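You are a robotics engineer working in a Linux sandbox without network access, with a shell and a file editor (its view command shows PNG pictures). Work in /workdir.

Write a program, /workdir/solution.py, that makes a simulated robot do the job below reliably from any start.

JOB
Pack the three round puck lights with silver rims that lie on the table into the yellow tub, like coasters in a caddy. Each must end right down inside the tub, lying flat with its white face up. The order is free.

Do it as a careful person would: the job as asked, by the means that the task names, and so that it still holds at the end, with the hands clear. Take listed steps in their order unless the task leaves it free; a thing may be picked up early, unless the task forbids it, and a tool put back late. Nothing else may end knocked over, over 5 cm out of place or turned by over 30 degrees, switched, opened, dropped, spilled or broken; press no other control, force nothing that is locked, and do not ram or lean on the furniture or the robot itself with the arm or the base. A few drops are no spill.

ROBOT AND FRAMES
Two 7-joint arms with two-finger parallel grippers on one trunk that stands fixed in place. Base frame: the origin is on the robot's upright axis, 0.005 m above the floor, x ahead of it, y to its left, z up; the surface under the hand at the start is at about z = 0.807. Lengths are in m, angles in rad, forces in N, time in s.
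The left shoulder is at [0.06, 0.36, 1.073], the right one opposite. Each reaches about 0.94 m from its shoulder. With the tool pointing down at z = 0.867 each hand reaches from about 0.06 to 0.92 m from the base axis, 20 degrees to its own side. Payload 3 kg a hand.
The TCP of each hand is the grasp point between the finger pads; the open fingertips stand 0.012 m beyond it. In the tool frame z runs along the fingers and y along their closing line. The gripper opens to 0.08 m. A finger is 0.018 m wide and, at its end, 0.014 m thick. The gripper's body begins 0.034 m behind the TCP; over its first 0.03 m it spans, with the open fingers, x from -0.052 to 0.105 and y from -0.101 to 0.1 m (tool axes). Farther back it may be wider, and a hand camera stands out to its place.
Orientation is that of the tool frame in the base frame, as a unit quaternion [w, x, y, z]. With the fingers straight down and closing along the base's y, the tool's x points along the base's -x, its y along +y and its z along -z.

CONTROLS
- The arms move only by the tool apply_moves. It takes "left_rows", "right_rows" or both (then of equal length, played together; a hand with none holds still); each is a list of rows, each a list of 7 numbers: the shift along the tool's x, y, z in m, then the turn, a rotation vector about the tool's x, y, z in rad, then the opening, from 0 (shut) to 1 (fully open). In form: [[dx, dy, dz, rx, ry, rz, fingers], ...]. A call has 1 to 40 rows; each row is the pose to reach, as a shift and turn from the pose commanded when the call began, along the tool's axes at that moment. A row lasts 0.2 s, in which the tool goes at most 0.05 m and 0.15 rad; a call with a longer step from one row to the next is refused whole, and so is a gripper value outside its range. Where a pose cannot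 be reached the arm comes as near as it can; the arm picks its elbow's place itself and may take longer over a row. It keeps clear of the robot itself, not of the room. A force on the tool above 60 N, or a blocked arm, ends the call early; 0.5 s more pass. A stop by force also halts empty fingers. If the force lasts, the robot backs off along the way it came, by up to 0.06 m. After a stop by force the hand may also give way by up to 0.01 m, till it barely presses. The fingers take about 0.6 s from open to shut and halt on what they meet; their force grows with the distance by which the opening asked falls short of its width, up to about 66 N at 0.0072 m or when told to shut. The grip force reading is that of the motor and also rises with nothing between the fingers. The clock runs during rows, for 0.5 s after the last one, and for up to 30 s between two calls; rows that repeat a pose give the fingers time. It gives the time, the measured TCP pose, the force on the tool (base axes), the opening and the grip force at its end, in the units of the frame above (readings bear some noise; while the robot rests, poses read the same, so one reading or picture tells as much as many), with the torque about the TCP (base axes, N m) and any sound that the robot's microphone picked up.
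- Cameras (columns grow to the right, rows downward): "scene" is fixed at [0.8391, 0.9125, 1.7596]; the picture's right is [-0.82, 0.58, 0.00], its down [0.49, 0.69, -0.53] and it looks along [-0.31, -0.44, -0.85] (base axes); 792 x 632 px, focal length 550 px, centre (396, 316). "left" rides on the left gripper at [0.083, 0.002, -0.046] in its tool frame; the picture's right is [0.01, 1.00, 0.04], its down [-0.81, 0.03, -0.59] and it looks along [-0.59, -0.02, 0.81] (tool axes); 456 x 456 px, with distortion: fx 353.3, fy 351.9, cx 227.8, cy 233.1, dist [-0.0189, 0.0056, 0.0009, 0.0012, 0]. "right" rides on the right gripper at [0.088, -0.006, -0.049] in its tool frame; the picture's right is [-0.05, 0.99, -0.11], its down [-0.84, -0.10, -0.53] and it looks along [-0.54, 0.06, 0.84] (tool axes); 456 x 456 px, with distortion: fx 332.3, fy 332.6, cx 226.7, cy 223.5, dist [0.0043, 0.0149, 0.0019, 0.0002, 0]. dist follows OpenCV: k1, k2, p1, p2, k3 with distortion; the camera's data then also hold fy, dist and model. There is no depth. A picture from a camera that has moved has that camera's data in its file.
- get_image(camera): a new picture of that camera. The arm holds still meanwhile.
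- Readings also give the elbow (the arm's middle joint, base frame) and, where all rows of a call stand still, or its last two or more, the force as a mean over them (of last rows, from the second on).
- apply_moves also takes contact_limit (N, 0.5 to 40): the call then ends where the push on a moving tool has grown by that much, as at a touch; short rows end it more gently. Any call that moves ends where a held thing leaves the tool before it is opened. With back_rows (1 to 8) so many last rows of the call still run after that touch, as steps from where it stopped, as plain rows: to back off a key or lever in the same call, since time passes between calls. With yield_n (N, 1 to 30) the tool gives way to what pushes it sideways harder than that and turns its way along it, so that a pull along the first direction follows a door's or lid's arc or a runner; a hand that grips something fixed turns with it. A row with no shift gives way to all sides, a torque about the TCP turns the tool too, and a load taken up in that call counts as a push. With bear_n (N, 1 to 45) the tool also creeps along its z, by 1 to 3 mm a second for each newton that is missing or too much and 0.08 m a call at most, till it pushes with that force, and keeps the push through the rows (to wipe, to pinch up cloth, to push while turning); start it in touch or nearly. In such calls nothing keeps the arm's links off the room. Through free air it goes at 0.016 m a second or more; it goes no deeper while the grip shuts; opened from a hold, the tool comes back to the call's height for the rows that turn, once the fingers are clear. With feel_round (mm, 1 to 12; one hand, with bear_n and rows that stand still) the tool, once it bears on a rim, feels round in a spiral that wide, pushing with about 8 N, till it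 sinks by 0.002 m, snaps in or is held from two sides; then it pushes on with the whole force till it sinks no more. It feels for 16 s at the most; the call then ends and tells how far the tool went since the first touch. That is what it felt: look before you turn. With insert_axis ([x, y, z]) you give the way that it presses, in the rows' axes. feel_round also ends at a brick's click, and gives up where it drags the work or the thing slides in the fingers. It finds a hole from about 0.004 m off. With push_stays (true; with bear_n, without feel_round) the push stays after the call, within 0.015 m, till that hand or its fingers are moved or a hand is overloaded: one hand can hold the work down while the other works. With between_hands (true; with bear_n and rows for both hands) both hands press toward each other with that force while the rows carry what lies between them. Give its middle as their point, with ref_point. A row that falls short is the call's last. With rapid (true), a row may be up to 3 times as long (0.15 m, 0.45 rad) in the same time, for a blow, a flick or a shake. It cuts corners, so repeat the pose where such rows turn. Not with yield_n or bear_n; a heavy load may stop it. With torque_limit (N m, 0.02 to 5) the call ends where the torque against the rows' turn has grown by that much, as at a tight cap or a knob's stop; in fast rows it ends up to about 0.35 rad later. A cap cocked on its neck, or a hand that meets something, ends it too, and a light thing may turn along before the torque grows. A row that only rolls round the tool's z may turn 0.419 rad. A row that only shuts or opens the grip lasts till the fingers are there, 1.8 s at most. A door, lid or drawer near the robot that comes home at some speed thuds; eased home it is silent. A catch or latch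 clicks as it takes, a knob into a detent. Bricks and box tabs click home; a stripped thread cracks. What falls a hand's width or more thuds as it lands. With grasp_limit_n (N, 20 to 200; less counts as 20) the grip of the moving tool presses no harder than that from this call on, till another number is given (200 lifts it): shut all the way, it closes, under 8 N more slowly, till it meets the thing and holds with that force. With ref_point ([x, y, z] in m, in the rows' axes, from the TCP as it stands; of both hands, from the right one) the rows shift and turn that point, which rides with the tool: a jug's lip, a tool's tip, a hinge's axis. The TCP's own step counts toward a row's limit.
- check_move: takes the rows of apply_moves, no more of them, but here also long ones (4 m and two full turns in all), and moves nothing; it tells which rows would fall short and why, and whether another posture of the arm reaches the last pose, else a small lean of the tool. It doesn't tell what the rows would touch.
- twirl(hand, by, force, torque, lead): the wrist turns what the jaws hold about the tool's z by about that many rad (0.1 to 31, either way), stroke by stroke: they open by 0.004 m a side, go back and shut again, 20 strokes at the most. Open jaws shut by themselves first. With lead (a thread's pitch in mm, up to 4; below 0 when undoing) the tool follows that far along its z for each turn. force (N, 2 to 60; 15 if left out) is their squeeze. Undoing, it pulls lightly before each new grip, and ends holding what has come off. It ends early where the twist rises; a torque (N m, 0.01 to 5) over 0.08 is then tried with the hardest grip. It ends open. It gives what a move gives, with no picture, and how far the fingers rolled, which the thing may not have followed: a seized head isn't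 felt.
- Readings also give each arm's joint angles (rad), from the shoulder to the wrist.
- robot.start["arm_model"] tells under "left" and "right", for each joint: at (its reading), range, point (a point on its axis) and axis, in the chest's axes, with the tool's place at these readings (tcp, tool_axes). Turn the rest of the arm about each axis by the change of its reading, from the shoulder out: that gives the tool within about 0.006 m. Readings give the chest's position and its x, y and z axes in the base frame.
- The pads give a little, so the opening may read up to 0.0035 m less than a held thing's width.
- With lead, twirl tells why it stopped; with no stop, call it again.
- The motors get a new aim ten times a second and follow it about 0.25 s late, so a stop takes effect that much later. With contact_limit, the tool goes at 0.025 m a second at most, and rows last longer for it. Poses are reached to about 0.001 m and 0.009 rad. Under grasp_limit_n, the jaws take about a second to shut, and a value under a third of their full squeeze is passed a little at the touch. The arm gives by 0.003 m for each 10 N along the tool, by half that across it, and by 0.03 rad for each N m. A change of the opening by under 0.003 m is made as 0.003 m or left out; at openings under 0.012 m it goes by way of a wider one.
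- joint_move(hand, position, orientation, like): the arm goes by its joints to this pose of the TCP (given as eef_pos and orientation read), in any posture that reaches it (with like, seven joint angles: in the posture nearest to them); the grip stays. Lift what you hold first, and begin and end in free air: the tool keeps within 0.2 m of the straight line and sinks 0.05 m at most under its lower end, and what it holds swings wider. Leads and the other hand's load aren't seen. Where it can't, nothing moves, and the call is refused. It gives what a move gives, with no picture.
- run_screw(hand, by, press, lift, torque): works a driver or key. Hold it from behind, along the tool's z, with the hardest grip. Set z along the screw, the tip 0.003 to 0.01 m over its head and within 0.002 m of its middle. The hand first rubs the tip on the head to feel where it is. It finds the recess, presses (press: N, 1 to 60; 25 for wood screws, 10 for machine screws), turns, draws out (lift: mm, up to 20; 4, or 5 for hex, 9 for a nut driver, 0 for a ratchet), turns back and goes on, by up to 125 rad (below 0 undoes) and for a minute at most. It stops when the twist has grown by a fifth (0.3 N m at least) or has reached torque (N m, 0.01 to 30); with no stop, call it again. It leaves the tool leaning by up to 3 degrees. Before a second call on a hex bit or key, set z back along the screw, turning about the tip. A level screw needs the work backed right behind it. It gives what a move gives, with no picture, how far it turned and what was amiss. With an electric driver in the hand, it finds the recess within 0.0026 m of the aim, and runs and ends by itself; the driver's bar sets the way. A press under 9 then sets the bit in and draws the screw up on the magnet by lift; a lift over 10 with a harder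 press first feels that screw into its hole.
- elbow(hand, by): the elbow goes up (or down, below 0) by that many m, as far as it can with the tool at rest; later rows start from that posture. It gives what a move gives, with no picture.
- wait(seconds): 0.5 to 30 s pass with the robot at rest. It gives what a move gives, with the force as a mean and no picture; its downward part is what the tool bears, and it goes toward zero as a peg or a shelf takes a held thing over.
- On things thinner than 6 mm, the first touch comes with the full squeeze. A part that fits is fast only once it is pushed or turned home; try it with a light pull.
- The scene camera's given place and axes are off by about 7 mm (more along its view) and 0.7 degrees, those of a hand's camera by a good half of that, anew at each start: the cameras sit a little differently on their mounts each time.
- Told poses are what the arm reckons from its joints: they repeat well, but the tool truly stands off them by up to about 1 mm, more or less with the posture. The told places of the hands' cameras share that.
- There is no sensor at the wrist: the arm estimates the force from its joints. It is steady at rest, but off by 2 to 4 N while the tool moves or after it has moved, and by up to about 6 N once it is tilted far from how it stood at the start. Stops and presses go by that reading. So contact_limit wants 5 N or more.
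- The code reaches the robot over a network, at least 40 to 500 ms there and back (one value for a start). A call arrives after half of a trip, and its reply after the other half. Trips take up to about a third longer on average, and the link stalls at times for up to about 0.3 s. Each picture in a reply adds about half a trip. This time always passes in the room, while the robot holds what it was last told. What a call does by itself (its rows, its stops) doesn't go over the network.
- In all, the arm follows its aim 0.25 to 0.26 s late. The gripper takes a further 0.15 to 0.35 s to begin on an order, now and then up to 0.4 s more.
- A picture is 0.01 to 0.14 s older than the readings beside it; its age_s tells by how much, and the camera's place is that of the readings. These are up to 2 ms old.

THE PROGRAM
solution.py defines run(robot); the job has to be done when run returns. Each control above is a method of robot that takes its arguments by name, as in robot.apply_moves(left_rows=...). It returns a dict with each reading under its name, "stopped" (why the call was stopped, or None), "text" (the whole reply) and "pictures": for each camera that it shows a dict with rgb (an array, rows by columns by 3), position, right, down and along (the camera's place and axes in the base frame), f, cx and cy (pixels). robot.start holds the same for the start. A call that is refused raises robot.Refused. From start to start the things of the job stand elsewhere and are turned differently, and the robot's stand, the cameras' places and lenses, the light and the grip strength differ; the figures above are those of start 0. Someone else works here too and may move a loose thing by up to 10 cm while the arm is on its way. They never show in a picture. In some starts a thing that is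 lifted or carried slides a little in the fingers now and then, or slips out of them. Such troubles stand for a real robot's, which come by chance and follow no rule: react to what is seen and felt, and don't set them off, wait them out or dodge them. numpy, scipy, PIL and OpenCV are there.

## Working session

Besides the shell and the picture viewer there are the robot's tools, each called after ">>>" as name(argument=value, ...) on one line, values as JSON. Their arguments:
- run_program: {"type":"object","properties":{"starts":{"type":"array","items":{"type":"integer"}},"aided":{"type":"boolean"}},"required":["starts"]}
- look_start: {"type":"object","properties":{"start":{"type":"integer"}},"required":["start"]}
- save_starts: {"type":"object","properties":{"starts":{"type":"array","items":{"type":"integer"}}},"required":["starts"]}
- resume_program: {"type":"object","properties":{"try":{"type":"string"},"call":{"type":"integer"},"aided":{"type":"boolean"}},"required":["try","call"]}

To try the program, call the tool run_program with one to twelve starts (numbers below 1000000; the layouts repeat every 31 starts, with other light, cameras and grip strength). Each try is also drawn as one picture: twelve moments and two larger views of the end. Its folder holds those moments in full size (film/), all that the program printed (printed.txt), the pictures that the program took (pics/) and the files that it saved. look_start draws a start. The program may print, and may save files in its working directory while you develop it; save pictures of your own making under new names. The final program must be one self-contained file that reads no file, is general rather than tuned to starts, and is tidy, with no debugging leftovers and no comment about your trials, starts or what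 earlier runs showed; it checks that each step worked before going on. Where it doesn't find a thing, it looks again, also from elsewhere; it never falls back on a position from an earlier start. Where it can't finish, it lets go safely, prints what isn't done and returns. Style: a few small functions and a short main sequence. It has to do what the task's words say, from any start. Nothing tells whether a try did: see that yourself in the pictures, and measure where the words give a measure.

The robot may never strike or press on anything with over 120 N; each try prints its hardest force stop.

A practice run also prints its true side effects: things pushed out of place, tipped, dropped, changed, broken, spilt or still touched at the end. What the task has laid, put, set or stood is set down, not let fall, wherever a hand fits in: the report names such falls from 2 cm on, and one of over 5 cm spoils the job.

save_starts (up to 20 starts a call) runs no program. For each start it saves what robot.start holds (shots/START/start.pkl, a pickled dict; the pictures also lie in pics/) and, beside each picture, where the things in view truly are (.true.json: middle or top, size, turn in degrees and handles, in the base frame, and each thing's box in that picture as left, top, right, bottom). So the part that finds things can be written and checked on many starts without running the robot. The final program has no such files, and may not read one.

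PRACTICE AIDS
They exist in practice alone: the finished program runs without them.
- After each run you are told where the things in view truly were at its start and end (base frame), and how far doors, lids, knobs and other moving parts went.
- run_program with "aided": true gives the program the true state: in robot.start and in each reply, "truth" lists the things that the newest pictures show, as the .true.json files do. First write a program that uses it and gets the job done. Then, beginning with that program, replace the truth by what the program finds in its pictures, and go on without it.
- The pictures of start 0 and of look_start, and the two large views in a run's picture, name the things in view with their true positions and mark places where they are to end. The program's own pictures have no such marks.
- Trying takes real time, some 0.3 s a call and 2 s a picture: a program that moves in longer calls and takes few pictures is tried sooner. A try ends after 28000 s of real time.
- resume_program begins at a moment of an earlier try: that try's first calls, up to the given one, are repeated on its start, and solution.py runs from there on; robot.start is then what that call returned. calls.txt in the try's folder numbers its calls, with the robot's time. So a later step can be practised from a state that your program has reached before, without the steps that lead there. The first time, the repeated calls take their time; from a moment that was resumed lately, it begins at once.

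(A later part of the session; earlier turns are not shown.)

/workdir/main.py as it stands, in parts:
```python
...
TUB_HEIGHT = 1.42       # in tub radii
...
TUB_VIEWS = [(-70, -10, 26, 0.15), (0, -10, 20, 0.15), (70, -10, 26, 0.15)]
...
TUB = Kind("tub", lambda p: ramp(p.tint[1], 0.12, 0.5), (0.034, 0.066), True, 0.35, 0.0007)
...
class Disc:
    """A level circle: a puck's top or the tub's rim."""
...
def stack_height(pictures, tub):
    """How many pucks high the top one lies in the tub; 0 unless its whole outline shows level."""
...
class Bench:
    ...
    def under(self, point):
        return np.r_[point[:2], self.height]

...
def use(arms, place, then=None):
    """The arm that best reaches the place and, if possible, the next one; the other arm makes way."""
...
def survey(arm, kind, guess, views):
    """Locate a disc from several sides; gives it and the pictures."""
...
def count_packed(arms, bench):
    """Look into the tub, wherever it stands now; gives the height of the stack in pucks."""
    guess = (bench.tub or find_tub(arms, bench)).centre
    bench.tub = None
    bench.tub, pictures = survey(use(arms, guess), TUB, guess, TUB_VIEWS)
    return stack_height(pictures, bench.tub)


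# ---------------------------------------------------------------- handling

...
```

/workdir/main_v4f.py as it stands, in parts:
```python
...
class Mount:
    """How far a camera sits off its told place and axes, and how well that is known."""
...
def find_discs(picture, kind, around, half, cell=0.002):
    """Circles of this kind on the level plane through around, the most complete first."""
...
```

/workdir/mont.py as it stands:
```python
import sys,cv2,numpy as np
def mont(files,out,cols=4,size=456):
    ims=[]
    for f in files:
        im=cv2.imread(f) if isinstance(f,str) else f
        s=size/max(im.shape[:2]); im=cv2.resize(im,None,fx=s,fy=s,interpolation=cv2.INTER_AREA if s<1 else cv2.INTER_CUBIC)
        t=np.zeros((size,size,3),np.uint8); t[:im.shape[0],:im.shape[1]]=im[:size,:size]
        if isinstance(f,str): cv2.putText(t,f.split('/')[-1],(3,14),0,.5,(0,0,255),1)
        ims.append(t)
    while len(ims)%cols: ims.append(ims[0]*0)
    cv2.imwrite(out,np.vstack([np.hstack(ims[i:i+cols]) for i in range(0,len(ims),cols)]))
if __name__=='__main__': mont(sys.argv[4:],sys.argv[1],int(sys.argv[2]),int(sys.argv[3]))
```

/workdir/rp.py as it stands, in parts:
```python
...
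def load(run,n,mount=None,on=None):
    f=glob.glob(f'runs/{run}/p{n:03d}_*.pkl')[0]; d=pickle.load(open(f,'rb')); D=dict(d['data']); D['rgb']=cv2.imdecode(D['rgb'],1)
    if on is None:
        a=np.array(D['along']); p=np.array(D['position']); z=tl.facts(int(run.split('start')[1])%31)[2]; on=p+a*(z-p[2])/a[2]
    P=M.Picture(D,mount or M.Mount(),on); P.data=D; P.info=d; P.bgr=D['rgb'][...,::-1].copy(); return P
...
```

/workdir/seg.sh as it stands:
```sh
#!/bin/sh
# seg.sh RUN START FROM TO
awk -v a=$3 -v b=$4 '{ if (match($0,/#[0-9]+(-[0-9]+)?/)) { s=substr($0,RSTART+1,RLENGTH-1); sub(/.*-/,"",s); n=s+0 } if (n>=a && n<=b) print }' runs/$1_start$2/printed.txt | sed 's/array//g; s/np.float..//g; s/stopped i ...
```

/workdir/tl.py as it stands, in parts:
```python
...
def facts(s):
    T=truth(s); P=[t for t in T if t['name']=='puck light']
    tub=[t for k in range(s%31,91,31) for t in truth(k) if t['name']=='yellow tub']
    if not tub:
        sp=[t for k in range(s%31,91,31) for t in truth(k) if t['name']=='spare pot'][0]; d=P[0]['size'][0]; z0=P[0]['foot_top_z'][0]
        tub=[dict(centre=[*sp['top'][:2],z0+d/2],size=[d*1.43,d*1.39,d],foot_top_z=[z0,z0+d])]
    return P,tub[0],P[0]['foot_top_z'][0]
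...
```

```bash
cd /workdir && cp final_v1.py solution.py; python3 story.py 042 | cut -c1-300; W=240 ./seg.sh 042 230 0 330 's/ F \[.*//' | grep 'triangulate\|pinch\|lay_in' | head -24
```

```text
== 042_start230 
 #34 n=0.0 L:l1.9r5.9 pick(0.60,0.01,y76,l26) face(r12 e2) !lay_in#92 <no tub is seen near [ 0.47 -0.09  0.93]> face(r14 e15) !pinch#117 <the fingers missed the standing puck> !find_face#157 <no puck stands on edge> 
 #171 n=0.0 L:linfrinf free(3,6.2) pick(0.37,-0.20,y-80,l0) passed L:linfr1.4 R:linfr1.5 pick(0.38,-0.26,y126,l26) face(r4 e1) LAID tub[2,-5] 
 #325 n=1.0 L:linfrinf free(27,2.9) pick(0.79,0.05,y-22,l10) passed L:l1.9rinf pick(0.74,0.12,y-129,l26) face(r1 e1) LAID tub[2,-5] 
 #447 n=2.0 L:l2.5r4.2 pick(0.61,0.01,y67,l26) face(r7 e1) LAID tub[2,-5] 
 #524 n=3.0 cpu 29
 > triangulate #11-11 ('tub', ([ 0.4741, -0.0931, 0.9081]), 0.045, 'cost 0.6', ([ 0.0029, -0.0001, -0.0003, 0.0001, 0.0036, 0.0006])) | P[0.373,-0.198,0.855] P[0.598,0.007,0.855] P[0.794,0.055,0.855] T[0.474,-0.092,0.881]
 > triangulate #23-23 ('tub', ([ 0.4741, -0.0928, 0.9109]), 0.0441, 'cost 0.3', ([ 0.0023, 0.0015, 0. , -0.0005, 0.0054, 0.0009])) | P[0.373,-0.198,0.855] P[0.598,0.007,0.855] P[0.794,0.055,0.855] T[0.474,-0.092,0.881]
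 > triangulate #34-34 ('tub', ([ 0.4738, -0.0932, 0.9253]), 0.0414, 'cost 0.3', ([-0.0001, -0.0005, -0.0001, 0.0002, -0.0002, 0.0005])) | P[0.373,-0.198,0.855] P[0.598,0.007,0.855] P[0.794,0.055,0.855] T[0.474,-0.092,0.881]
 > triangulate #48-48 ('puck', ([0.5978, 0.007 , 0.8595]), 0.0308, 'cost 2.0', ([ 0.0032, 0.0002, 0.0004, -0.0042, 0.0003, 0.0017])) | P[0.373,-0.198,0.855] P[0.598,0.007,0.855] P[0.794,0.055,0.855] T[0.474,-0.092,0.881]
 > pinch #78-83 (None, 'table 0.8488') | P[0.373,-0.198,0.855] P[0.613,0.017,0.883]/63 P[0.794,0.055,0.855] T[0.474,-0.092,0.881]
 ! lay_in #83-92 no tub is seen near [ 0.47 -0.09 0.93] | P[0.373,-0.198,0.855] P[0.613,0.017,0.879]/63 P[0.794,0.055,0.855] T[0.474,-0.092,0.881]
 ! pinch #113-117 the fingers missed the standing puck | P[0.373,-0.198,0.855] P[0.611,0.013,0.855] P[0.794,0.055,0.855] T[0.474,-0.092,0.881]
 > triangulate #171-171 ('tub', ([ 0.4736, -0.0933, 0.9248]), 0.0419, 'cost 0.2', ([-0.0002, -0.0006, -0.0001, 0.0003, -0.0005, 0.0006])) | P[0.373,-0.198,0.855] P[0.611,0.013,0.855] P[0.794,0.055,0.855] T[0.474,-0.092,0.881]
 > triangulate #185-185 ('puck', ([ 0.3731, -0.1975, 0.8591]), 0.0307, 'cost 2.9', ([ 0.0018, 0.0013, 0.0001, 0.0001, 0.0079, -0.0003])) | P[0.373,-0.198,0.855] P[0.611,0.013,0.855] P[0.794,0.055,0.855] T[0.474,-0.092,0.881]
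 > triangulate #241-241 ('puck', ([ 0.3808, -0.2609, 0.8588]), 0.0309, 'cost 0.7', ([ 0.002 , 0.002 , -0.0008, 0.0022, 0.0066, -0.0015])) | P[0.381,-0.261,0.855] P[0.611,0.013,0.855] P[0.794,0.055,0.855] T[0.474,-0.092,0.881]
 > triangulate #266-266 ('puck', ([ 0.3806, -0.2617, 0.8638]), 0.0309, 'cost 0.9', ([-0.0004, -0.0027, 0.0006, 0.0004, -0.001 , -0.0003])) | P[0.381,-0.261,0.855] P[0.611,0.013,0.855] P[0.794,0.055,0.855] T[0.474,-0.092,0.881]
 > pinch #299-304 (None, 'table 0.8488') | P[0.371,-0.256,0.884]/63 P[0.611,0.013,0.855] P[0.794,0.055,0.855] T[0.474,-0.092,0.881]
 > lay_in #304-315 (None, 'table 0.8488') | P[0.477,-0.098,0.859] P[0.611,0.013,0.855] P[0.794,0.055,0.855] T[0.476,-0.097,0.881]
 > triangulate #325-325 ('tub', ([ 0.4753, -0.098 , 0.9179]), 0.0436, 'cost 0.3', ([-0.0004, -0.0026, 0.0006, 0.0003, -0.0008, -0.0005])) | P[0.477,-0.098,0.859] P[0.611,0.013,0.855] P[0.794,0.055,0.855] T[0.476,-0.097,0.881]
```

```bash
cd /workdir && cat > t_chk2.py <<'E'
import sys,re,glob,cv2,numpy as np, rp, main as M, tl
np.set_printoptions(precision=1,suppress=True,linewidth=200)
R=[];N=[]
for d in sorted(glob.glob('runs/03[12459]_start*')+glob.glob('runs/042*')):
    L=open(d+'/printed.txt').read().split('\n'); err={}; prev=None; zt=tl.facts(int(d.split('start')[1])%31)[1]['foot_top_z'][1]
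    for l in L:
        head=l.split(' | ')[0]
        if l.startswith('      #'): side=l.split()[2]
        if l.startswith('  > triangulate'):
            v=[float(x) for x in re.findall(r'-?\d+\.\d*',head)]; err[side]=np.array(v[-6:])
            if "'tub'" in l: c=np.array(v[:3]); r=v[3]
        if l.startswith('  > find_tub'): z0,r0=c[2],r
        if l.startswith(('  > spot #','  ! spot #')) and prev and prev.startswith('  > pinch'):
            table=float(re.search(r'table ([\d.]+)',prev)[1])
            n=int(re.search(r'#(\d+)',l).group(1)); m=M.Mount(); m.error=err[side]
            P=rp.load(d[5:],n,m,on=c-[0,0,.07]); row=[]; zs=(c[2],z0,table+M.TUB_HEIGHT*r,(c[2]+table+M.TUB_HEIGHT*r)/2)
            for z in zs:
                cc=np.r_[c[:2],z]; f=M.find_discs(P,M.HALF_HIDDEN_TUB,cc,0.07)
                row+=[1e3*np.linalg.norm(f[0].centre-cc)] if f else [99]
            R.append(row+[1e3*(z-zt) for z in zs]); N.append(d[5:]+':%d'%n)
        if l.startswith(('  > ','  ! ')): prev=l
R=np.array(R); print(len(R)); print(np.percentile(R,[0,2,10,50,90,98,100],axis=0).T)
for i in sorted({i for j in range(4) for i in np.argsort(-R[:,j])[:3]}): print(N[i],R[i])
E
python3 t_chk2.py
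```

```text
144
[[ 0.   0.   0.   2.   4.5  6.4 12.8]
 [ 0.   0.   0.   2.   3.6  4.6  6.3]
 [ 0.   0.   0.   2.   2.8  5.7  6.3]
 [ 0.   0.   0.   2.   2.8  4.1  5.7]
 [-8.9 -6.6 -4.7  0.2  3.6  6.8 13.3]
 [-3.8 -3.6 -2.3  0.   3.6  6.9  7. ]
 [-4.4 -2.8 -1.8  0.3  2.3  4.1  5.6]
 [-3.2 -2.9 -1.6  0.4  1.5  3.6  4.5]]
034_start110:476 [ 2.8  2.8  6.3  0.  -3.1 -3.3  2.6 -0.3]
034_start62:158 [ 6.3  6.   0.   2.   3.5  6.9 -2.3  0.6]
035_start111:121 [ 2.8  2.8  2.   4.5  1.1  1.2 -0.5  0.3]
039_start200:207 [ 2.8  6.3  6.3  4.  -5.3  4.3  4.1 -0.6]
039_start200:274 [ 2.   5.7  2.8  2.  -6.7  4.3  1.2 -2.7]
042_start230:87 [12.8  2.   2.8  5.7 13.3 -1.1 -4.4  4.4]
042_start230:309 [ 7.2  2.8  5.7  2.  12.8 -1.1 -3.7  4.5]
042_start230:430 [ 6.3  2.   2.   4.5  5.9 -1.1 -1.2  2.4]
042_start230:506 [ 7.2  2.   2.   2.8  6.1 -1.1 -1.6  2.3]
```

```bash
cd /workdir && python3 - <<'E'
s=open('main.py').read()
old='''    bench.tub, pictures = survey(use(arms, guess), TUB, guess, TUB_VIEWS)
    return stack_height(pictures, bench.tub)
'''
new='''    tub, pictures = survey(use(arms, guess), TUB, guess, TUB_VIEWS)
    by_size = bench.under(tub.centre) + [0, 0, TUB_HEIGHT * tub.radius]  # steep views alone tell heights poorly
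    bench.tub = Disc((tub.centre + by_size) / 2, tub.radius)
    return stack_height(pictures, tub)
'''
assert old in s or new in s
open('main.py','w').write(s.replace(old,new))
E
grep -v '#DBG' main.py > solution.py && python3 -c "import solution" && diff final_v1.py solution.py; awk 'length>120' solution.py; cp solution.py final_v2.py
```

```text
697,698c697,700
<     bench.tub, pictures = survey(use(arms, guess), TUB, guess, TUB_VIEWS)
<     return stack_height(pictures, bench.tub)
---
>     tub, pictures = survey(use(arms, guess), TUB, guess, TUB_VIEWS)
>     by_size = bench.under(tub.centre) + [0, 0, TUB_HEIGHT * tub.radius]  # steep views alone tell heights poorly
>     bench.tub = Disc((tub.centre + by_size) / 2, tub.radius)
>     return stack_height(pictures, tub)
```

>>> run_program(starts=[323,332,334,327,322,310,342,347,356,370,383,408])

```text
start 323: the program ran to its end; ended at 1016 s after 700 calls; force stops 0; side effects: none; picture: runs/043_start323/film.png
truly, at the start (base frame, m): puck light middle [0.373, -0.198, 0.855], turned -152.0 degrees; spare pot top [0.474, -0.092, 0.853], turned -163.0 degrees; puck light middle [0.598, 0.007, 0.855], turned 97.0 degrees; puck light middle [0.794, 0.055, 0.855], turned 89.0 degrees; bar pull middle [0.508, -0.292, 0.854], turned -114.0 degrees; bar pull middle [0.611, -0.341, 0.854], turned 179.0 degrees; switches drawer middle [0.775, -0.456, 1.03], slid to 0.0262 (shut 0.0, open 0.139); foam packing block middle [0.438, -0.471, 0.869]; puck lights drawer middle [0.793, -0.475, 1.107], slid to 0.0 (shut 0.0, open 0.139); blue parts cabinet ninth drawer middle [0.775, -0.455, 0.954], slid to 0.0267 (shut 0.0, open 0.139); cabinet knob middle [0.684, -0.191, 0.862], turned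 -180.0 degrees; yellow tub middle [0.474, -0.092, 0.881], turned -163.0 degrees; label printer middle [0.64, -0.638, 0.912], turned -136.0 degrees; blue parts cabinet twelfth drawer middle [0.793, -0.475, 0.877], slid to 0.0 (shut 0.0, open 0.139); cabinet knob middle [0.735, -0.143, 0.862], turned -167.0 degrees; long pulls drawer middle [0.931, -0.341, 1.107], slid to 0.0 (shut 0.0, open 0.139)
truly, at the end (base frame, m): puck light middle [0.47, -0.094, 0.882], turned -126.0 degrees; spare pot top [0.471, -0.093, 0.853], turned -160.0 degrees; puck light middle [0.466, -0.097, 0.87], turned -155.0 degrees; puck light middle [0.473, -0.092, 0.859], turned 54.0 degrees; foam packing block middle [0.438, -0.471, 0.869]; label printer power button middle [0.557, -0.601, 0.93], slid to -0.0 (shut 0.0, open 0.002)
truly, parts that move: switches drawer slides from 0 (shut) to 139 (open) mm: 26.2 at the start, 26.2 to 26.2 on the way, 26.2 at the end; puck lights drawer slides from 0 (shut) to 139 (open) mm: 0 at the start, 0 to 0 on the way, 0 at the end; blue parts cabinet ninth drawer slides from 0 (shut) to 139 (open) mm: 26.7 at the start, 26.7 to 26.7 on the way, 26.7 at the end; blue parts cabinet twelfth drawer slides from 0 (shut) to 139 (open) mm: 0 at the start, 0 to 0 on the way, 0 at the end; long pulls drawer slides from 0 (shut) to 139 (open) mm: 0 at the start, 0 to 0 on the way, 0 at the end; label printer power button slides from 0 (shut) to 2 (open) mm: -0 at the start, -0 to -0 on the way, -0 at the end; sixteenth concealed hinge arm turns from 0 (shut) to 95 (open) degrees: -0 at the start, -0 to -0 on the way, -0 at the end; twelfth concealed hinge arm turns from 0 (shut) to 95 (open) degrees: -0 at the start, -0 to -0 on the way, -0 at the end
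Setback: no puck is seen near [0.7  0.02 0.86]
Setback: the puck slipped out of the fingers
Setback: the puck slipped out of the fingers
Setback: the puck slipped out of the fingers

start 332: the program ran to its end; ended at 883 s after 487 calls; force stops 0; side effects: none; picture: runs/043_start332/film.png
truly, at the start (base frame, m): puck light middle [0.337, -0.304, 0.825], turned -55.0 degrees; spare pot top [0.596, -0.089, 0.823], turned 173.0 degrees; puck light middle [0.673, 0.085, 0.825], turned -140.0 degrees; puck light middle [0.813, 0.36, 0.825], turned 46.0 degrees; yellow tub middle [0.596, -0.089, 0.85], turned 173.0 degrees; bar pull middle [0.545, -0.264, 0.836], turned -136.0 degrees; bar pull middle [0.487, -0.26, 0.824], turned -132.0 degrees; switches drawer middle [0.782, -0.37, 0.993], slid to 0.0 (shut 0.0, open 0.134); foam packing block middle [0.44, -0.392, 0.838]; cabinet knob middle [0.716, -0.075, 0.831], turned -171.0 degrees; cabinet knob middle [0.694, 0.008, 0.831], turned -78.0 degrees; blue parts cabinet ninth drawer middle [0.782, -0.37, 0.92], slid to 0.0 (shut 0.0, open 0.134); long pulls drawer middle [0.905, -0.231, 1.067], slid to 0.0 (shut 0.0, open 0.134); blue parts cabinet twelfth drawer middle [0.762, -0.352, 0.846], slid to 0.0265 (shut 0.0, open 0.134); corner blocks drawer middle [0.905, -0.231, 0.993], slid to 0.0 (shut 0.0, open 0.134); cabinet knob middle [0.754, 0.086, 0.831], turned -166.0 degrees
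truly, at the end (base frame, m): puck light middle [0.602, -0.085, 0.851], turned -19.0 degrees; spare pot top [0.6, -0.088, 0.823], turned 172.0 degrees; puck light middle [0.603, -0.085, 0.84], turned -177.0 degrees; puck light middle [0.603, -0.088, 0.828], turned 33.0 degrees; foam packing block middle [0.44, -0.392, 0.838]
truly, parts that move: switches drawer slides from 0 (shut) to 134 (open) mm: 0 at the start, 0 to 0 on the way, 0 at the end; blue parts cabinet ninth drawer slides from 0 (shut) to 134 (open) mm: 0 at the start, 0 to 0 on the way, 0 at the end; long pulls drawer slides from 0 (shut) to 134 (open) mm: 0 at the start, 0 to 0 on the way, 0 at the end; blue parts cabinet twelfth drawer slides from 0 (shut) to 134 (open) mm: 26.5 at the start, 26.5 to 26.5 on the way, 26.5 at the end; corner blocks drawer slides from 0 (shut) to 134 (open) mm: 0 at the start, 0 to 0 on the way, 0 at the end; puck lights drawer slides from 0 (shut) to 134 (open) mm: 0 at the start, 0 to 0 on the way, 0 at the end; black sticks drawer slides from 0 (shut) to 134 (open) mm: 25.2 at the start, 25.2 to 25.2 on the way, 25.2 at the end; driver bits drawer slides from 0 (shut) to 134 (open) mm: 0 at the start, 0 to 0 on the way, 0 at the end
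Setback: the puck slipped out of the fingers
Setback: the puck slipped out of the fingers
Setback: the puck slipped out of the fingers

start 334: the program ran to its end; ended at 784 s after 503 calls; force stops 0; side effects: none; picture: runs/043_start334/film.png
truly, at the start (base frame, m): puck light middle [0.435, -0.019, 0.818], turned 59.0 degrees; puck light middle [0.627, 0.163, 0.818], turned -121.0 degrees; puck light middle [0.828, 0.359, 0.818], turned 129.0 degrees; bar pull middle [0.483, -0.089, 0.817], turned -129.0 degrees; yellow tub middle [0.5, 0.08, 0.846], turned -78.0 degrees; bar pull middle [0.574, -0.16, 0.817], turned -81.0 degrees; cabinet knob middle [0.656, 0.086, 0.824], turned -165.0 degrees; cabinet knob middle [0.702, 0.033, 0.824], turned -127.0 degrees; foam packing block middle [0.429, -0.362, 0.831]; spare light switch middle [0.724, -0.293, 0.982], turned -131.0 degrees; puck lights drawer middle [0.75, -0.315, 1.06], slid to 0.0264 (shut 0.0, open 0.134); cabinet knob middle [0.762, 0.102, 0.824], turned -149.0 degrees; switches drawer middle [0.75, -0.316, 0.986], slid to 0.0259 (shut 0.0, open 0.134)
truly, at the end (base frame, m): puck light middle [0.498, 0.073, 0.847], turned 16.0 degrees; spare pot top [0.503, 0.077, 0.816], turned -78.0 degrees; puck light middle [0.509, 0.078, 0.835], turned -141.0 degrees; label printer power button middle [0.556, -0.476, 0.89], slid to -0.0 (shut 0.0, open 0.002); foam packing block middle [0.429, -0.362, 0.831]
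truly, parts that move: puck lights drawer slides from 0 (shut) to 134 (open) mm: 26.4 at the start, 26.4 to 26.4 on the way, 26.4 at the end; switches drawer slides from 0 (shut) to 134 (open) mm: 25.9 at the start, 25.9 to 25.9 on the way, 25.9 at the end; label printer power button slides from 0 (shut) to 2 (open) mm: -0 at the start, -0 to -0 on the way, -0 at the end; corner blocks drawer slides from 0 (shut) to 134 (open) mm: 25.1 at the start, 25.1 to 25.1 on the way, 25.1 at the end; sixteenth concealed hinge arm turns from 0 (shut) to 95 (open) degrees: -0 at the start, -0 to -0 on the way, -0 at the end; twelfth concealed hinge arm turns from 0 (shut) to 95 (open) degrees: -0 at the start, -0 to -0 on the way, -0 at the end; eighth concealed hinge arm turns from 0 (shut) to 95 (open) degrees: -0 at the start, -0 to -0 on the way, -0 at the end; seventh concealed hinge arm turns from 0 (shut) to 95 (open) degrees: -0 at the start, -0 to -0 on the way, -0 at the end
Setback: no puck is seen near [0.63 0.16 0.82]

start 327: the program ran to its end; ended at 564 s after 393 calls; force stops 0; side effects: none; picture: runs/043_start327/film.png
truly, at the start (base frame, m): puck light middle [0.744, -0.083, 0.924], turned 178.0 degrees; spare pot top [0.583, 0.135, 0.922], turned 90.0 degrees; puck light middle [0.781, 0.163, 0.924], turned -133.0 degrees; puck light middle [0.916, 0.365, 0.924], turned 71.0 degrees; puck lights drawer middle [0.801, -0.389, 1.194], slid to 0.0 (shut 0.0, open 0.149); corner block middle [0.908, -0.231, 1.102], turned 51.0 degrees; switches drawer middle [0.801, -0.389, 1.112], slid to -0.0 (shut 0.0, open 0.149); bar pull middle [0.718, -0.192, 0.936], turned -177.0 degrees; corner blocks drawer middle [0.916, -0.216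, 1.112], slid to 0.0251 (shut 0.0, open 0.149); long pulls drawer middle [0.935, -0.232, 1.194], slid to 0.0 (shut 0.0, open 0.149); bar pull middle [0.677, -0.304, 0.923], turned -165.0 degrees; blue parts cabinet ninth drawer middle [0.801, -0.389, 1.03], slid to 0.0 (shut 0.0, open 0.149); driver bits drawer middle [0.935, -0.232, 1.03], slid to 0.0 (shut 0.0, open 0.149); blue parts cabinet twelfth drawer middle [0.801, -0.389, 0.948], slid to 0.0 (shut 0.0, open 0.149); long driver bit middle [0.958, -0.253, 1.013], turned -130.0 degrees; yellow tub middle [0.583, 0.135, 0.953], turned 90.0 degrees
truly, at the end (base frame, m): puck light middle [0.582, 0.14, 0.954], turned -121.0 degrees; spare pot top [0.587, 0.14, 0.922], turned 90.0 degrees; puck light middle [0.589, 0.146, 0.941], turned 22.0 degrees; foam packing block middle [0.421, -0.422, 0.939]
truly, parts that move: puck lights drawer slides from 0 (shut) to 149 (open) mm: 0 at the start, 0 to 0 on the way, 0 at the end; switches drawer slides from 0 (shut) to 149 (open) mm: -0 at the start, -0 to -0 on the way, -0 at the end; corner blocks drawer slides from 0 (shut) to 149 (open) mm: 25.1 at the start, 25.1 to 25.1 on the way, 25.1 at the end; long pulls drawer slides from 0 (shut) to 149 (open) mm: 0 at the start, 0 to 0 on the way, 0 at the end; blue parts cabinet ninth drawer slides from 0 (shut) to 149 (open) mm: 0 at the start, 0 to 0 on the way, 0 at the end; driver bits drawer slides from 0 (shut) to 149 (open) mm: 0 at the start, 0 to 0 on the way, 0 at the end; blue parts cabinet twelfth drawer slides from 0 (shut) to 149 (open) mm: 0 at the start, 0 to 0 on the way, 0 at the end; sixteenth concealed hinge arm turns from 0 (shut) to 95 (open) degrees: -0 at the start, -0 to -0 on the way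, -0 at the end
Setback: the puck slipped out of the fingers
Setback: the puck slipped out of the fingers

start 322: the program ran to its end; ended at 424 s after 296 calls; force stops 0; side effects: none; picture: runs/043_start322/film.png
truly, at the start (base frame, m): puck light middle [0.519, -0.758, 0.838], turned 64.0 degrees; spare pot top [0.525, -0.467, 0.835], turned 154.0 degrees; puck light middle [0.468, -0.133, 0.838], turned -171.0 degrees; puck light middle [0.696, 0.031, 0.838], turned -9.0 degrees; twelfth concealed hinge arm middle [0.558, -0.026, 0.841], turned to -0.0 degrees (shut 0.0, open 95.0); concealed hinge middle [0.569, 0.024, 0.839], turned -102.0 degrees; yellow tub middle [0.525, -0.467, 0.863], turned 154.0 degrees; sixteenth concealed hinge arm middle [0.413, 0.004, 0.841], turned to -0.0 degrees (shut 0.0, open 95.0); cabinet knob middle [0.601, -0.087, 0.844], turned -66.0 degrees; eighth concealed hinge arm middle [0.636, 0.017, 0.841], turned to -0.0 degrees (shut 0.0, open 95.0); eleventh concealed hinge arm middle [0.539, 0.114, 0.841], turned to -0.0 degrees (shut 0.0, open 95.0); fifteenth concealed hinge arm middle [0.47, 0.106, 0.841], turned to -0.0 degrees (shut 0.0, open 95.0); concealed hinge middle [0.622, 0.067, 0.839], turned -74.0 degrees; concealed hinge middle [0.407, 0.055, 0.839], turned -83.0 degrees; seventh concealed hinge arm middle [0.6, 0.12, 0.841], turned to -0.0 degrees (shut 0.0, open 95.0); concealed hinge middle [0.53, 0.164, 0.839], turned -79.0 degrees
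truly, at the end (base frame, m): spare pot top [0.525, -0.473, 0.835], turned 153.0 degrees; puck light middle [0.529, -0.472, 0.853], turned 160.0 degrees; puck light middle [0.523, -0.479, 0.864], turned -32.0 degrees; concealed hinge middle [0.437, 0.37, 0.839], turned -87.0 degrees; yellow tub middle [0.525, -0.473, 0.863], turned 153.0 degrees; thirteenth concealed hinge arm middle [0.44, 0.319, 0.841], turned to -0.0 degrees (shut 0.0, open 95.0); concealed hinge middle [0.507, 0.378, 0.839], turned -84.0 degrees; ninth concealed hinge arm middle [0.513, 0.327, 0.841], turned to -0.0 degrees (shut 0.0, open 95.0)
truly, parts that move: twelfth concealed hinge arm turns from 0 (shut) to 95 (open) degrees: -0 at the start, -0 to -0 on the way, -0 at the end; sixteenth concealed hinge arm turns from 0 (shut) to 95 (open) degrees: -0 at the start, -0 to -0 on the way, -0 at the end; eighth concealed hinge arm turns from 0 (shut) to 95 (open) degrees: -0 at the start, -0 to -0 on the way, -0 at the end; eleventh concealed hinge arm turns from 0 (shut) to 95 (open) degrees: -0 at the start, -0 to -0 on the way, -0 at the end; fifteenth concealed hinge arm turns from 0 (shut) to 95 (open) degrees: -0 at the start, -0 to -0 on the way, -0 at the end; seventh concealed hinge arm turns from 0 (shut) to 95 (open) degrees: -0 at the start, -0 to -0 on the way, -0 at the end; thirteenth concealed hinge arm turns from 0 (shut) to 95 (open) degrees: -0 at the start, -0 to -0 on the way, -0 at the end; ninth concealed hinge arm turns from 0 (shut) to 95 (open) degrees: -0 at the start, -0 to -0 on the way, -0 at the end

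start 310: the program ran to its end; ended at 715 s after 434 calls; force stops 0; side effects: none; picture: runs/043_start310/film.png
truly, at the start (base frame, m): puck light middle [0.666, 0.175, 0.813], turned 43.0 degrees; spare pot top [0.392, 0.326, 0.811], turned 3.0 degrees; puck light middle [0.496, 0.743, 0.813], turned -57.0 degrees; puck light middle [0.613, 0.918, 0.813], turned -5.0 degrees; foam packing block middle [0.585, 0.052, 0.825]; label printer power button middle [0.753, 0.063, 0.884], slid to -0.0 (shut 0.0, open 0.002); yellow tub middle [0.392, 0.326, 0.841], turned 3.0 degrees; label printer middle [0.83, 0.103, 0.867], turned -85.0 degrees; switches drawer middle [0.773, 0.312, 0.979], slid to 0.0259 (shut 0.0, open 0.132); long pulls drawer middle [0.756, 0.495, 1.052], slid to 0.0253 (shut 0.0, open 0.132); spare light switch middle [0.777, 0.313, 0.974], turned -85.0 degrees; puck lights drawer middle [0.798, 0.315, 1.052], slid to 0.0 (shut 0.0, open 0.132); cabinet knob middle [0.607, 0.54, 0.819], turned -110.0 degrees; bar pull middle [0.629, 0.334, 0.823], turned -85.0 degrees; corner block middle [0.763, 0.457, 0.97], turned -83.0 degrees; corner blocks drawer middle [0.755, 0.494, 0.979], slid to 0.0258 (shut 0.0, open 0.132)
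truly, at the end (base frame, m): puck light middle [0.395, 0.321, 0.843], turned 15.0 degrees; spare pot top [0.392, 0.326, 0.811], turned 3.0 degrees; puck light middle [0.392, 0.33, 0.817], turned -110.0 degrees; puck light middle [0.391, 0.326, 0.83], turned -19.0 degrees; yellow tub middle [0.392, 0.326, 0.841], turned 3.0 degrees
truly, parts that move: label printer power button slides from 0 (shut) to 2 (open) mm: -0 at the start, -0 to -0 on the way, -0 at the end; switches drawer slides from 0 (shut) to 132 (open) mm: 25.9 at the start, 25.9 to 25.9 on the way, 25.9 at the end; long pulls drawer slides from 0 (shut) to 132 (open) mm: 25.3 at the start, 25.3 to 25.3 on the way, 25.3 at the end; puck lights drawer slides from 0 (shut) to 132 (open) mm: 0 at the start, 0 to 0 on the way, 0 at the end; corner blocks drawer slides from 0 (shut) to 132 (open) mm: 25.8 at the start, 25.8 to 25.8 on the way, 25.8 at the end; blue parts cabinet ninth drawer slides from 0 (shut) to 132 (open) mm: 0 at the start, 0 to 0 on the way, 0 at the end; blue parts cabinet twelfth drawer slides from 0 (shut) to 132 (open) mm: 25.6 at the start, 25.6 to 25.6 on the way, 25.6 at the end; twelfth concealed hinge arm turns from 0 (shut) to 95 (open) degrees: -0 at the start, -0 to -0 on the way, -0 at the end

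start 342: the program ran to its end; ended at 633 s after 450 calls; force stops 0; side effects: none; picture: runs/043_start342/film.png
truly, at the start (base frame, m): puck light middle [0.355, -0.186, 0.83], turned 18.0 degrees; spare pot top [0.6, 0.159, 0.828], turned 178.0 degrees; puck light middle [0.829, 0.058, 0.83], turned 137.0 degrees; puck light middle [0.871, 0.225, 0.83], turned 166.0 degrees; bar pull middle [0.49, -0.183, 0.828], turned -104.0 degrees; bar pull middle [0.561, -0.203, 0.828], turned -130.0 degrees; foam packing block middle [0.468, -0.328, 0.843]; puck lights drawer middle [0.807, -0.288, 1.071], slid to 0.0 (shut 0.0, open 0.133); label printer power button middle [0.597, -0.437, 0.901], slid to -0.0 (shut 0.0, open 0.002); switches drawer middle [0.807, -0.288, 0.998], slid to 0.0 (shut 0.0, open 0.133); yellow tub middle [0.6, 0.159, 0.858], turned 178.0 degrees; blue parts cabinet ninth drawer middle [0.786, -0.271, 0.924], slid to 0.0264 (shut 0.0, open 0.133); spare light switch middle [0.84, -0.314, 0.993], turned -129.0 degrees; label printer middle [0.681, -0.462, 0.884], turned -129.0 degrees; bar pull middle [0.891, -0.119, 1.058], turned -128.0 degrees; cabinet knob middle [0.665, 0.044, 0.836], turned -72.0 degrees
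truly, at the end (base frame, m): puck light middle [0.598, 0.161, 0.859], turned 34.0 degrees; spare pot top [0.599, 0.16, 0.828], turned 178.0 degrees; puck light middle [0.604, 0.155, 0.847], turned -90.0 degrees; puck light middle [0.601, 0.158, 0.834], turned 168.0 degrees; foam packing block middle [0.468, -0.328, 0.843]
truly, parts that move: puck lights drawer slides from 0 (shut) to 133 (open) mm: 0 at the start, 0 to 0 on the way, 0 at the end; label printer power button slides from 0 (shut) to 2 (open) mm: -0 at the start, -0 to -0 on the way, -0 at the end; switches drawer slides from 0 (shut) to 133 (open) mm: 0 at the start, 0 to 0 on the way, 0 at the end; blue parts cabinet ninth drawer slides from 0 (shut) to 133 (open) mm: 26.4 at the start, 26.4 to 26.4 on the way, 26.4 at the end; blue parts cabinet twelfth drawer slides from 0 (shut) to 133 (open) mm: 0 at the start, 0 to 0 on the way, 0 at the end; short pulls drawer slides from 0 (shut) to 133 (open) mm: 25.3 at the start, 25.3 to 25.3 on the way, 25.3 at the end; corner blocks drawer slides from 0 (shut) to 133 (open) mm: -0 at the start, -0 to -0 on the way, -0 at the end; driver bits drawer slides from 0 (shut) to 133 (open) mm: 0 at the start, 0 to 0 on the way, 0 at the end
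Setback: no puck is seen near [0.83 0.06 0.84]

start 347: the program ran to its end; ended at 371 s after 241 calls; force stops 0; side effects: none; picture: runs/043_start347/film.png
truly, at the start (base frame, m): puck light middle [0.466, 0.259, 0.828], turned -9.0 degrees; spare pot top [0.518, 0.505, 0.825], turned 155.0 degrees; puck light middle [0.381, 0.638, 0.828], turned 51.0 degrees; puck light middle [0.478, 0.719, 0.828], turned -134.0 degrees; foam packing block middle [0.619, 0.062, 0.84]; yellow tub middle [0.518, 0.505, 0.855], turned 155.0 degrees; label printer power button middle [0.788, 0.073, 0.899], slid to -0.0 (shut 0.0, open 0.002); long pulls drawer middle [0.792, 0.507, 1.068], slid to 0.025 (shut 0.0, open 0.133); switches drawer middle [0.809, 0.324, 0.995], slid to 0.0251 (shut 0.0, open 0.133); cabinet knob middle [0.642, 0.544, 0.834], turned -88.0 degrees; label printer middle [0.866, 0.113, 0.882], turned -85.0 degrees; bar pull middle [0.675, 0.301, 0.826], turned -80.0 degrees
truly, at the end (base frame, m): puck light middle [0.521, 0.496, 0.856], turned 32.0 degrees; spare pot top [0.52, 0.5, 0.825], turned 155.0 degrees; puck light middle [0.521, 0.506, 0.844], turned 31.0 degrees; puck light middle [0.522, 0.495, 0.832], turned -177.0 degrees; yellow tub middle [0.52, 0.5, 0.855], turned 155.0 degrees
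truly, parts that move: label printer power button slides from 0 (shut) to 2 (open) mm: -0 at the start, -0 to -0 on the way, -0 at the end; long pulls drawer slides from 0 (shut) to 133 (open) mm: 25 at the start, 25 to 25 on the way, 25 at the end; switches drawer slides from 0 (shut) to 133 (open) mm: 25.1 at the start, 25.1 to 25.1 on the way, 25.1 at the end; corner blocks drawer slides from 0 (shut) to 133 (open) mm: 0 at the start, 0 to 0 on the way, 0 at the end; driver bits drawer slides from 0 (shut) to 133 (open) mm: 0 at the start, 0 to 0 on the way, 0 at the end; hinge plates drawer slides from 0 (shut) to 133 (open) mm: 0 at the start, 0 to 0 on the way, 0 at the end; short pulls drawer slides from 0 (shut) to 133 (open) mm: 0 at the start, 0 to 0 on the way, 0 at the end; black sticks drawer slides from 0 (shut) to 133 (open) mm: -0 at the start, -0 to -0 on the way, -0 at the end

start 356: the program ran to its end; ended at 685 s after 485 calls; force stops 0; side effects: none; picture: runs/043_start356/film.png
truly, at the start (base frame, m): puck light middle [0.214, -0.684, 0.922], turned -121.0 degrees; spare pot top [0.387, -0.684, 0.92], turned 167.0 degrees; puck light middle [0.287, -0.206, 0.922], turned 46.0 degrees; puck light middle [0.606, -0.093, 0.922], turned 126.0 degrees; eighth concealed hinge arm middle [0.488, 0.023, 0.925], turned to -0.0 degrees (shut 0.0, open 95.0); cabinet knob middle [0.506, -0.385, 0.929], turned -146.0 degrees; twelfth concealed hinge arm middle [0.414, 0.029, 0.925], turned to -0.0 degrees (shut 0.0, open 95.0); yellow tub middle [0.387, -0.684, 0.951], turned 167.0 degrees; concealed hinge middle [0.497, 0.077, 0.923], turned -99.0 degrees; concealed hinge middle [0.419, 0.083, 0.923], turned -96.0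 degrees; cabinet knob middle [0.596, -0.231, 0.929], turned -101.0 degrees; brown catches drawer middle [0.809, -0.116, 1.193], slid to 0.0 (shut 0.0, open 0.125); cabinet knob middle [0.562, -0.415, 0.929], turned -63.0 degrees; sixteenth concealed hinge arm middle [0.331, 0.037, 0.925], turned to -0.0 degrees (shut 0.0, open 95.0); cabinet knob middle [0.493, -0.282, 0.929], turned -110.0 degrees; angles drawer middle [0.809, -0.116, 1.112], slid to 0.0 (shut 0.0, open 0.125)
truly, at the end (base frame, m): puck light middle [0.392, -0.677, 0.953], turned -112.0 degrees; spare pot top [0.388, -0.683, 0.92], turned 166.0 degrees; puck light middle [0.39, -0.681, 0.926], turned 0.0 degrees; puck light middle [0.385, -0.684, 0.939], turned 59.0 degrees; yellow tub middle [0.388, -0.683, 0.951], turned 166.0 degrees; concealed hinge middle [0.373, 0.446, 0.923], turned -98.0 degrees; thirteenth concealed hinge arm middle [0.365, 0.393, 0.925], turned to -0.0 degrees (shut 0.0, open 95.0); concealed hinge middle [0.45, 0.44, 0.923], turned -95.0 degrees; bar pull middle [0.504, -0.637, 0.933], turned -120.0 degrees; concealed hinge middle [0.362, 0.327, 0.923], turned -99.0 degrees; ninth concealed hinge arm middle [0.446, 0.386, 0.925], turned to -0.0 degrees (shut 0.0, open 95.0); fourteenth concealed hinge arm middle [0.354, 0.274, 0.925], turned to -0.0 degrees (shut 0.0, open 95.0); concealed hinge middle [0.528, 0.433, 0.923], turned -99.0 degrees; concealed hinge middle [0.44, 0.321, 0.923], turned -100.0 degrees; cabinet knob middle [0.506, -0.385, 0.929], turned -146.0 degrees; fifth concealed hinge arm middle [0.519, 0.379, 0.925], turned to -0.0 degrees (shut 0.0, open 95.0)
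truly, parts that move: eighth concealed hinge arm turns from 0 (shut) to 95 (open) degrees: -0 at the start, -0 to -0 on the way, -0 at the end; twelfth concealed hinge arm turns from 0 (shut) to 95 (open) degrees: -0 at the start, -0 to -0 on the way, -0 at the end; brown catches drawer slides from 0 (shut) to 125 (open) mm: 0 at the start, 0 to 0 on the way, 0 at the end; sixteenth concealed hinge arm turns from 0 (shut) to 95 (open) degrees: -0 at the start, -0 to -0 on the way, -0 at the end; angles drawer slides from 0 (shut) to 125 (open) mm: 0 at the start, 0 to 0 on the way, 0 at the end; ninth concealed hinge arm turns from 0 (shut) to 95 (open) degrees: -0 at the start, -0 to -0 on the way, -0 at the end; fourteenth concealed hinge arm turns from 0 (shut) to 95 (open) degrees: -0 at the start, -0 to -0 on the way, -0 at the end; fifth concealed hinge arm turns from 0 (shut) to 95 (open) degrees: -0 at the start, -0 to -0 on the way, -0 at the end
Setback: no puck is seen near [ 0.38 -0.22  0.93]
Setback: the right hand fell short

start 370: the program ran to its end; ended at 702 s after 394 calls; force stops 0; side effects: none; picture: runs/043_start370/film.png
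truly, at the start (base frame, m): puck light middle [0.382, 0.116, 0.819], turned -96.0 degrees; spare pot top [0.499, 0.49, 0.817], turned -21.0 degrees; puck light middle [0.631, 0.456, 0.819], turned 99.0 degrees; puck light middle [0.506, 0.736, 0.819], turned -106.0 degrees; yellow tub middle [0.499, 0.49, 0.844], turned -21.0 degrees; cabinet knob middle [0.568, 0.601, 0.826], turned -92.0 degrees; foam packing block middle [0.601, -0.056, 0.832]; cabinet knob middle [0.649, 0.58, 0.826], turned -63.0 degrees; cabinet knob middle [0.636, 0.634, 0.826], turned -86.0 degrees; bar pull middle [0.538, 0.311, 0.818], turned -109.0 degrees; cabinet knob middle [0.619, 0.716, 0.826], turned -129.0 degrees; sixteenth concealed hinge arm middle [0.483, 0.854, 0.822], turned to -0.0 degrees (shut 0.0, open 95.0); cabinet knob middle [0.657, 0.76, 0.826], turned -124.0 degrees; twelfth concealed hinge arm middle [0.557, 0.848, 0.822], turned to -0.0 degrees (shut 0.0, open 95.0); label printer power button middle [0.77, -0.073, 0.891], slid to -0.0 (shut 0.0, open 0.002); bar pull middle [0.673, 0.307, 0.818], turned -109.0 degrees
truly, at the end (base frame, m): puck light middle [0.502, 0.484, 0.845], turned -29.0 degrees; spare pot top [0.502, 0.485, 0.817], turned -23.0 degrees; puck light middle [0.502, 0.483, 0.834], turned 78.0 degrees; yellow tub middle [0.502, 0.485, 0.844], turned -23.0 degrees; cabinet knob middle [0.568, 0.601, 0.826], turned -92.0 degrees
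truly, parts that move: sixteenth concealed hinge arm turns from 0 (shut) to 95 (open) degrees: -0 at the start, -0 to -0 on the way, -0 at the end; twelfth concealed hinge arm turns from 0 (shut) to 95 (open) degrees: -0 at the start, -0 to -0 on the way, -0 at the end; label printer power button slides from 0 (shut) to 2 (open) mm: -0 at the start, -0 to -0 on the way, -0 at the end; long pulls drawer slides from 0 (shut) to 134 (open) mm: 26 at the start, 26 to 26 on the way, 26 at the end; corner blocks drawer slides from 0 (shut) to 134 (open) mm: 0 at the start, 0 to 0 on the way, 0 at the end; short pulls drawer slides from 0 (shut) to 134 (open) mm: 0 at the start, 0 to 0 on the way, 0 at the end; boring bits drawer slides from 0 (shut) to 134 (open) mm: 25.2 at the start, 25.2 to 25.2 on the way, 25.2 at the end; hinge plates drawer slides from 0 (shut) to 134 (open) mm: 0 at the start, 0 to 0 on the way, 0 at the end

start 383: the program ran to its end; ended at 934 s after 602 calls; force stops 0; side effects: none; picture: runs/043_start383/film.png
truly, at the start (base frame, m): puck light middle [0.299, -0.221, 0.84], turned 124.0 degrees; puck light middle [0.611, 0.118, 0.84], turned 123.0 degrees; puck light middle [0.893, 0.093, 0.84], turned 173.0 degrees; puck lights drawer middle [0.845, -0.298, 1.084], slid to 0.0 (shut 0.0, open 0.135); switches drawer middle [0.845, -0.298, 1.01], slid to 0.0 (shut 0.0, open 0.135); spare light switch middle [0.849, -0.3, 1.005], turned -128.0 degrees; bar pull middle [0.627, -0.257, 0.839], turned -147.0 degrees; bar pull middle [0.546, -0.163, 0.839], turned -112.0 degrees; foam packing block middle [0.503, -0.341, 0.853]; spare light switch middle [0.879, -0.325, 1.005], turned -128.0 degrees; blue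 parts cabinet ninth drawer middle [0.845, -0.298, 0.936], slid to 0.0 (shut 0.0, open 0.135); yellow tub middle [0.51, -0.031, 0.865], turned 94.0 degrees; label printer power button middle [0.635, -0.451, 0.913], slid to -0.0 (shut 0.0, open 0.002); cabinet knob middle [0.705, 0.038, 0.847], turned -124.0 degrees; cabinet knob middle [0.75, 0.082, 0.847], turned -144.0 degrees; long pulls drawer middle [0.961, -0.152, 1.084], slid to 0.0 (shut 0.0, open 0.135)
truly, at the end (base frame, m): puck light middle [0.501, -0.041, 0.866], turned -115.0 degrees; spare pot top [0.502, -0.036, 0.838], turned 94.0 degrees; puck light middle [0.506, -0.036, 0.844], turned 65.0 degrees; puck light middle [0.501, -0.039, 0.855], turned 99.0 degrees
truly, parts that move: puck lights drawer slides from 0 (shut) to 135 (open) mm: 0 at the start, 0 to 0 on the way, 0 at the end; switches drawer slides from 0 (shut) to 135 (open) mm: 0 at the start, 0 to 0 on the way, 0 at the end; blue parts cabinet ninth drawer slides from 0 (shut) to 135 (open) mm: 0 at the start, 0 to 0 on the way, 0 at the end; label printer power button slides from 0 (shut) to 2 (open) mm: -0 at the start, -0 to -0 on the way, -0 at the end; long pulls drawer slides from 0 (shut) to 135 (open) mm: 0 at the start, 0 to 0 on the way, 0 at the end; driver bits drawer slides from 0 (shut) to 135 (open) mm: 25 at the start, 25 to 25 on the way, 25 at the end; short pulls drawer slides from 0 (shut) to 135 (open) mm: 26.9 at the start, 26.9 to 26.9 on the way, 26.9 at the end; hinge plates drawer slides from 0 (shut) to 135 (open) mm: 0 at the start, 0 to 0 on the way, 0 at the end
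Setback: the puck slipped out of the fingers
Setback: the puck slipped out of the fingers
Setback: the puck slipped out of the fingers
Setback: the puck slipped out of the fingers
Setback: the puck slipped out of the fingers

start 408: the program ran to its end; ended at 474 s after 340 calls; force stops 0; side effects: none; picture: runs/043_start408/film.png
truly, at the start (base frame, m): puck light middle [0.39, 0.24, 0.937], turned 37.0 degrees; spare pot top [0.571, 0.155, 0.935], turned -144.0 degrees; puck light middle [0.346, 0.713, 0.937], turned 90.0 degrees; puck light middle [0.413, 0.587, 0.937], turned -96.0 degrees; yellow tub middle [0.571, 0.155, 0.967], turned -144.0 degrees; foam packing block middle [0.595, -0.095, 0.952]; cabinet knob middle [0.649, 0.61, 0.946], turned -42.0 degrees; bar pull middle [0.677, 0.246, 0.936], turned -101.0 degrees; label printer power button middle [0.789, -0.103, 1.019], slid to -0.0 (shut 0.0, open 0.002); bar pull middle [0.729, 0.223, 0.95], turned -92.0 degrees; cabinet knob middle [0.734, 0.524, 0.946], turned -110.0 degrees; puck lights drawer middle [0.873, 0.18, 1.214], slid to 0.0 (shut 0.0, open 0.153); long driver bit middle [0.795, 0.393, 1.028], turned -92.0 degrees; switches drawer middle [0.873, 0.18, 1.13], slid to -0.0 (shut 0.0, open 0.153); cabinet knob middle [0.751, 0.46, 0.946], turned -138.0 degrees; cabinet knob middle [0.737, 0.588, 0.946], turned -105.0 degrees
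truly, at the end (base frame, m): puck light middle [0.577, 0.167, 0.968], turned 61.0 degrees; spare pot top [0.574, 0.161, 0.935], turned -146.0 degrees; puck light middle [0.574, 0.159, 0.955], turned 28.0 degrees
truly, parts that move: label printer power button slides from 0 (shut) to 2 (open) mm: -0 at the start, -0 to -0 on the way, -0 at the end; puck lights drawer slides from 0 (shut) to 153 (open) mm: 0 at the start, 0 to 0 on the way, 0 at the end; switches drawer slides from 0 (shut) to 153 (open) mm: -0 at the start, -0 to -0 on the way, -0 at the end; blue parts cabinet ninth drawer slides from 0 (shut) to 153 (open) mm: 0 at the start, 0 to 0 on the way, 0 at the end; long pulls drawer slides from 0 (shut) to 153 (open) mm: 0 at the start, 0 to 0 on the way, 0 at the end; corner blocks drawer slides from 0 (shut) to 153 (open) mm: 0 at the start, 0 to 0 on the way, 0 at the end; driver bits drawer slides from 0 (shut) to 153 (open) mm: 28.8 at the start, 28.8 to 28.8 on the way, 28.8 at the end; blue parts cabinet twelfth drawer slides from 0 (shut) to 153 (open) mm: 0 at the start, 0 to 0 on the way, 0 at the end
Setback: the right hand finds no clear pose
```

```bash
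cd /workdir && cmp solution.py final_v2.py && echo same && python3 t_layers2.py 043 && wc -l solution.py
```

```text
same
310 [0.0, 1.1, 2.0, 3.0]
322 [0.0, 1.1, 2.1, 3.1]
323 [0.0, 0.0, 0.0, 1.0, 1.2, 1.0, 2.1, 3.1]
327 [0.0, 0.0, 1.1, 2.1, 2.1, 3.0]
332 [0.0, 0.0, 0.0, 0.0, 1.1, 2.0, 3.1]
334 [0.0, 1.1, 1.1, 2.0, 3.0]
342 [0.0, 1.1, 1.1, 2.2, 3.1]
347 [0.0, 1.1, 2.0, 3.1]
356 [0.0, 0.0, 0.0, 1.1, 2.0, 3.0]
370 [0.0, 1.2, 2.2, 3.1]
383 [0.0, 0.0, 0.0, 0.0, 1.0, 2.0, 2.0, 2.0, 3.2]
408 [0.0, 1.1, 2.1, 2.0, 3.0]
1028 solution.py
```

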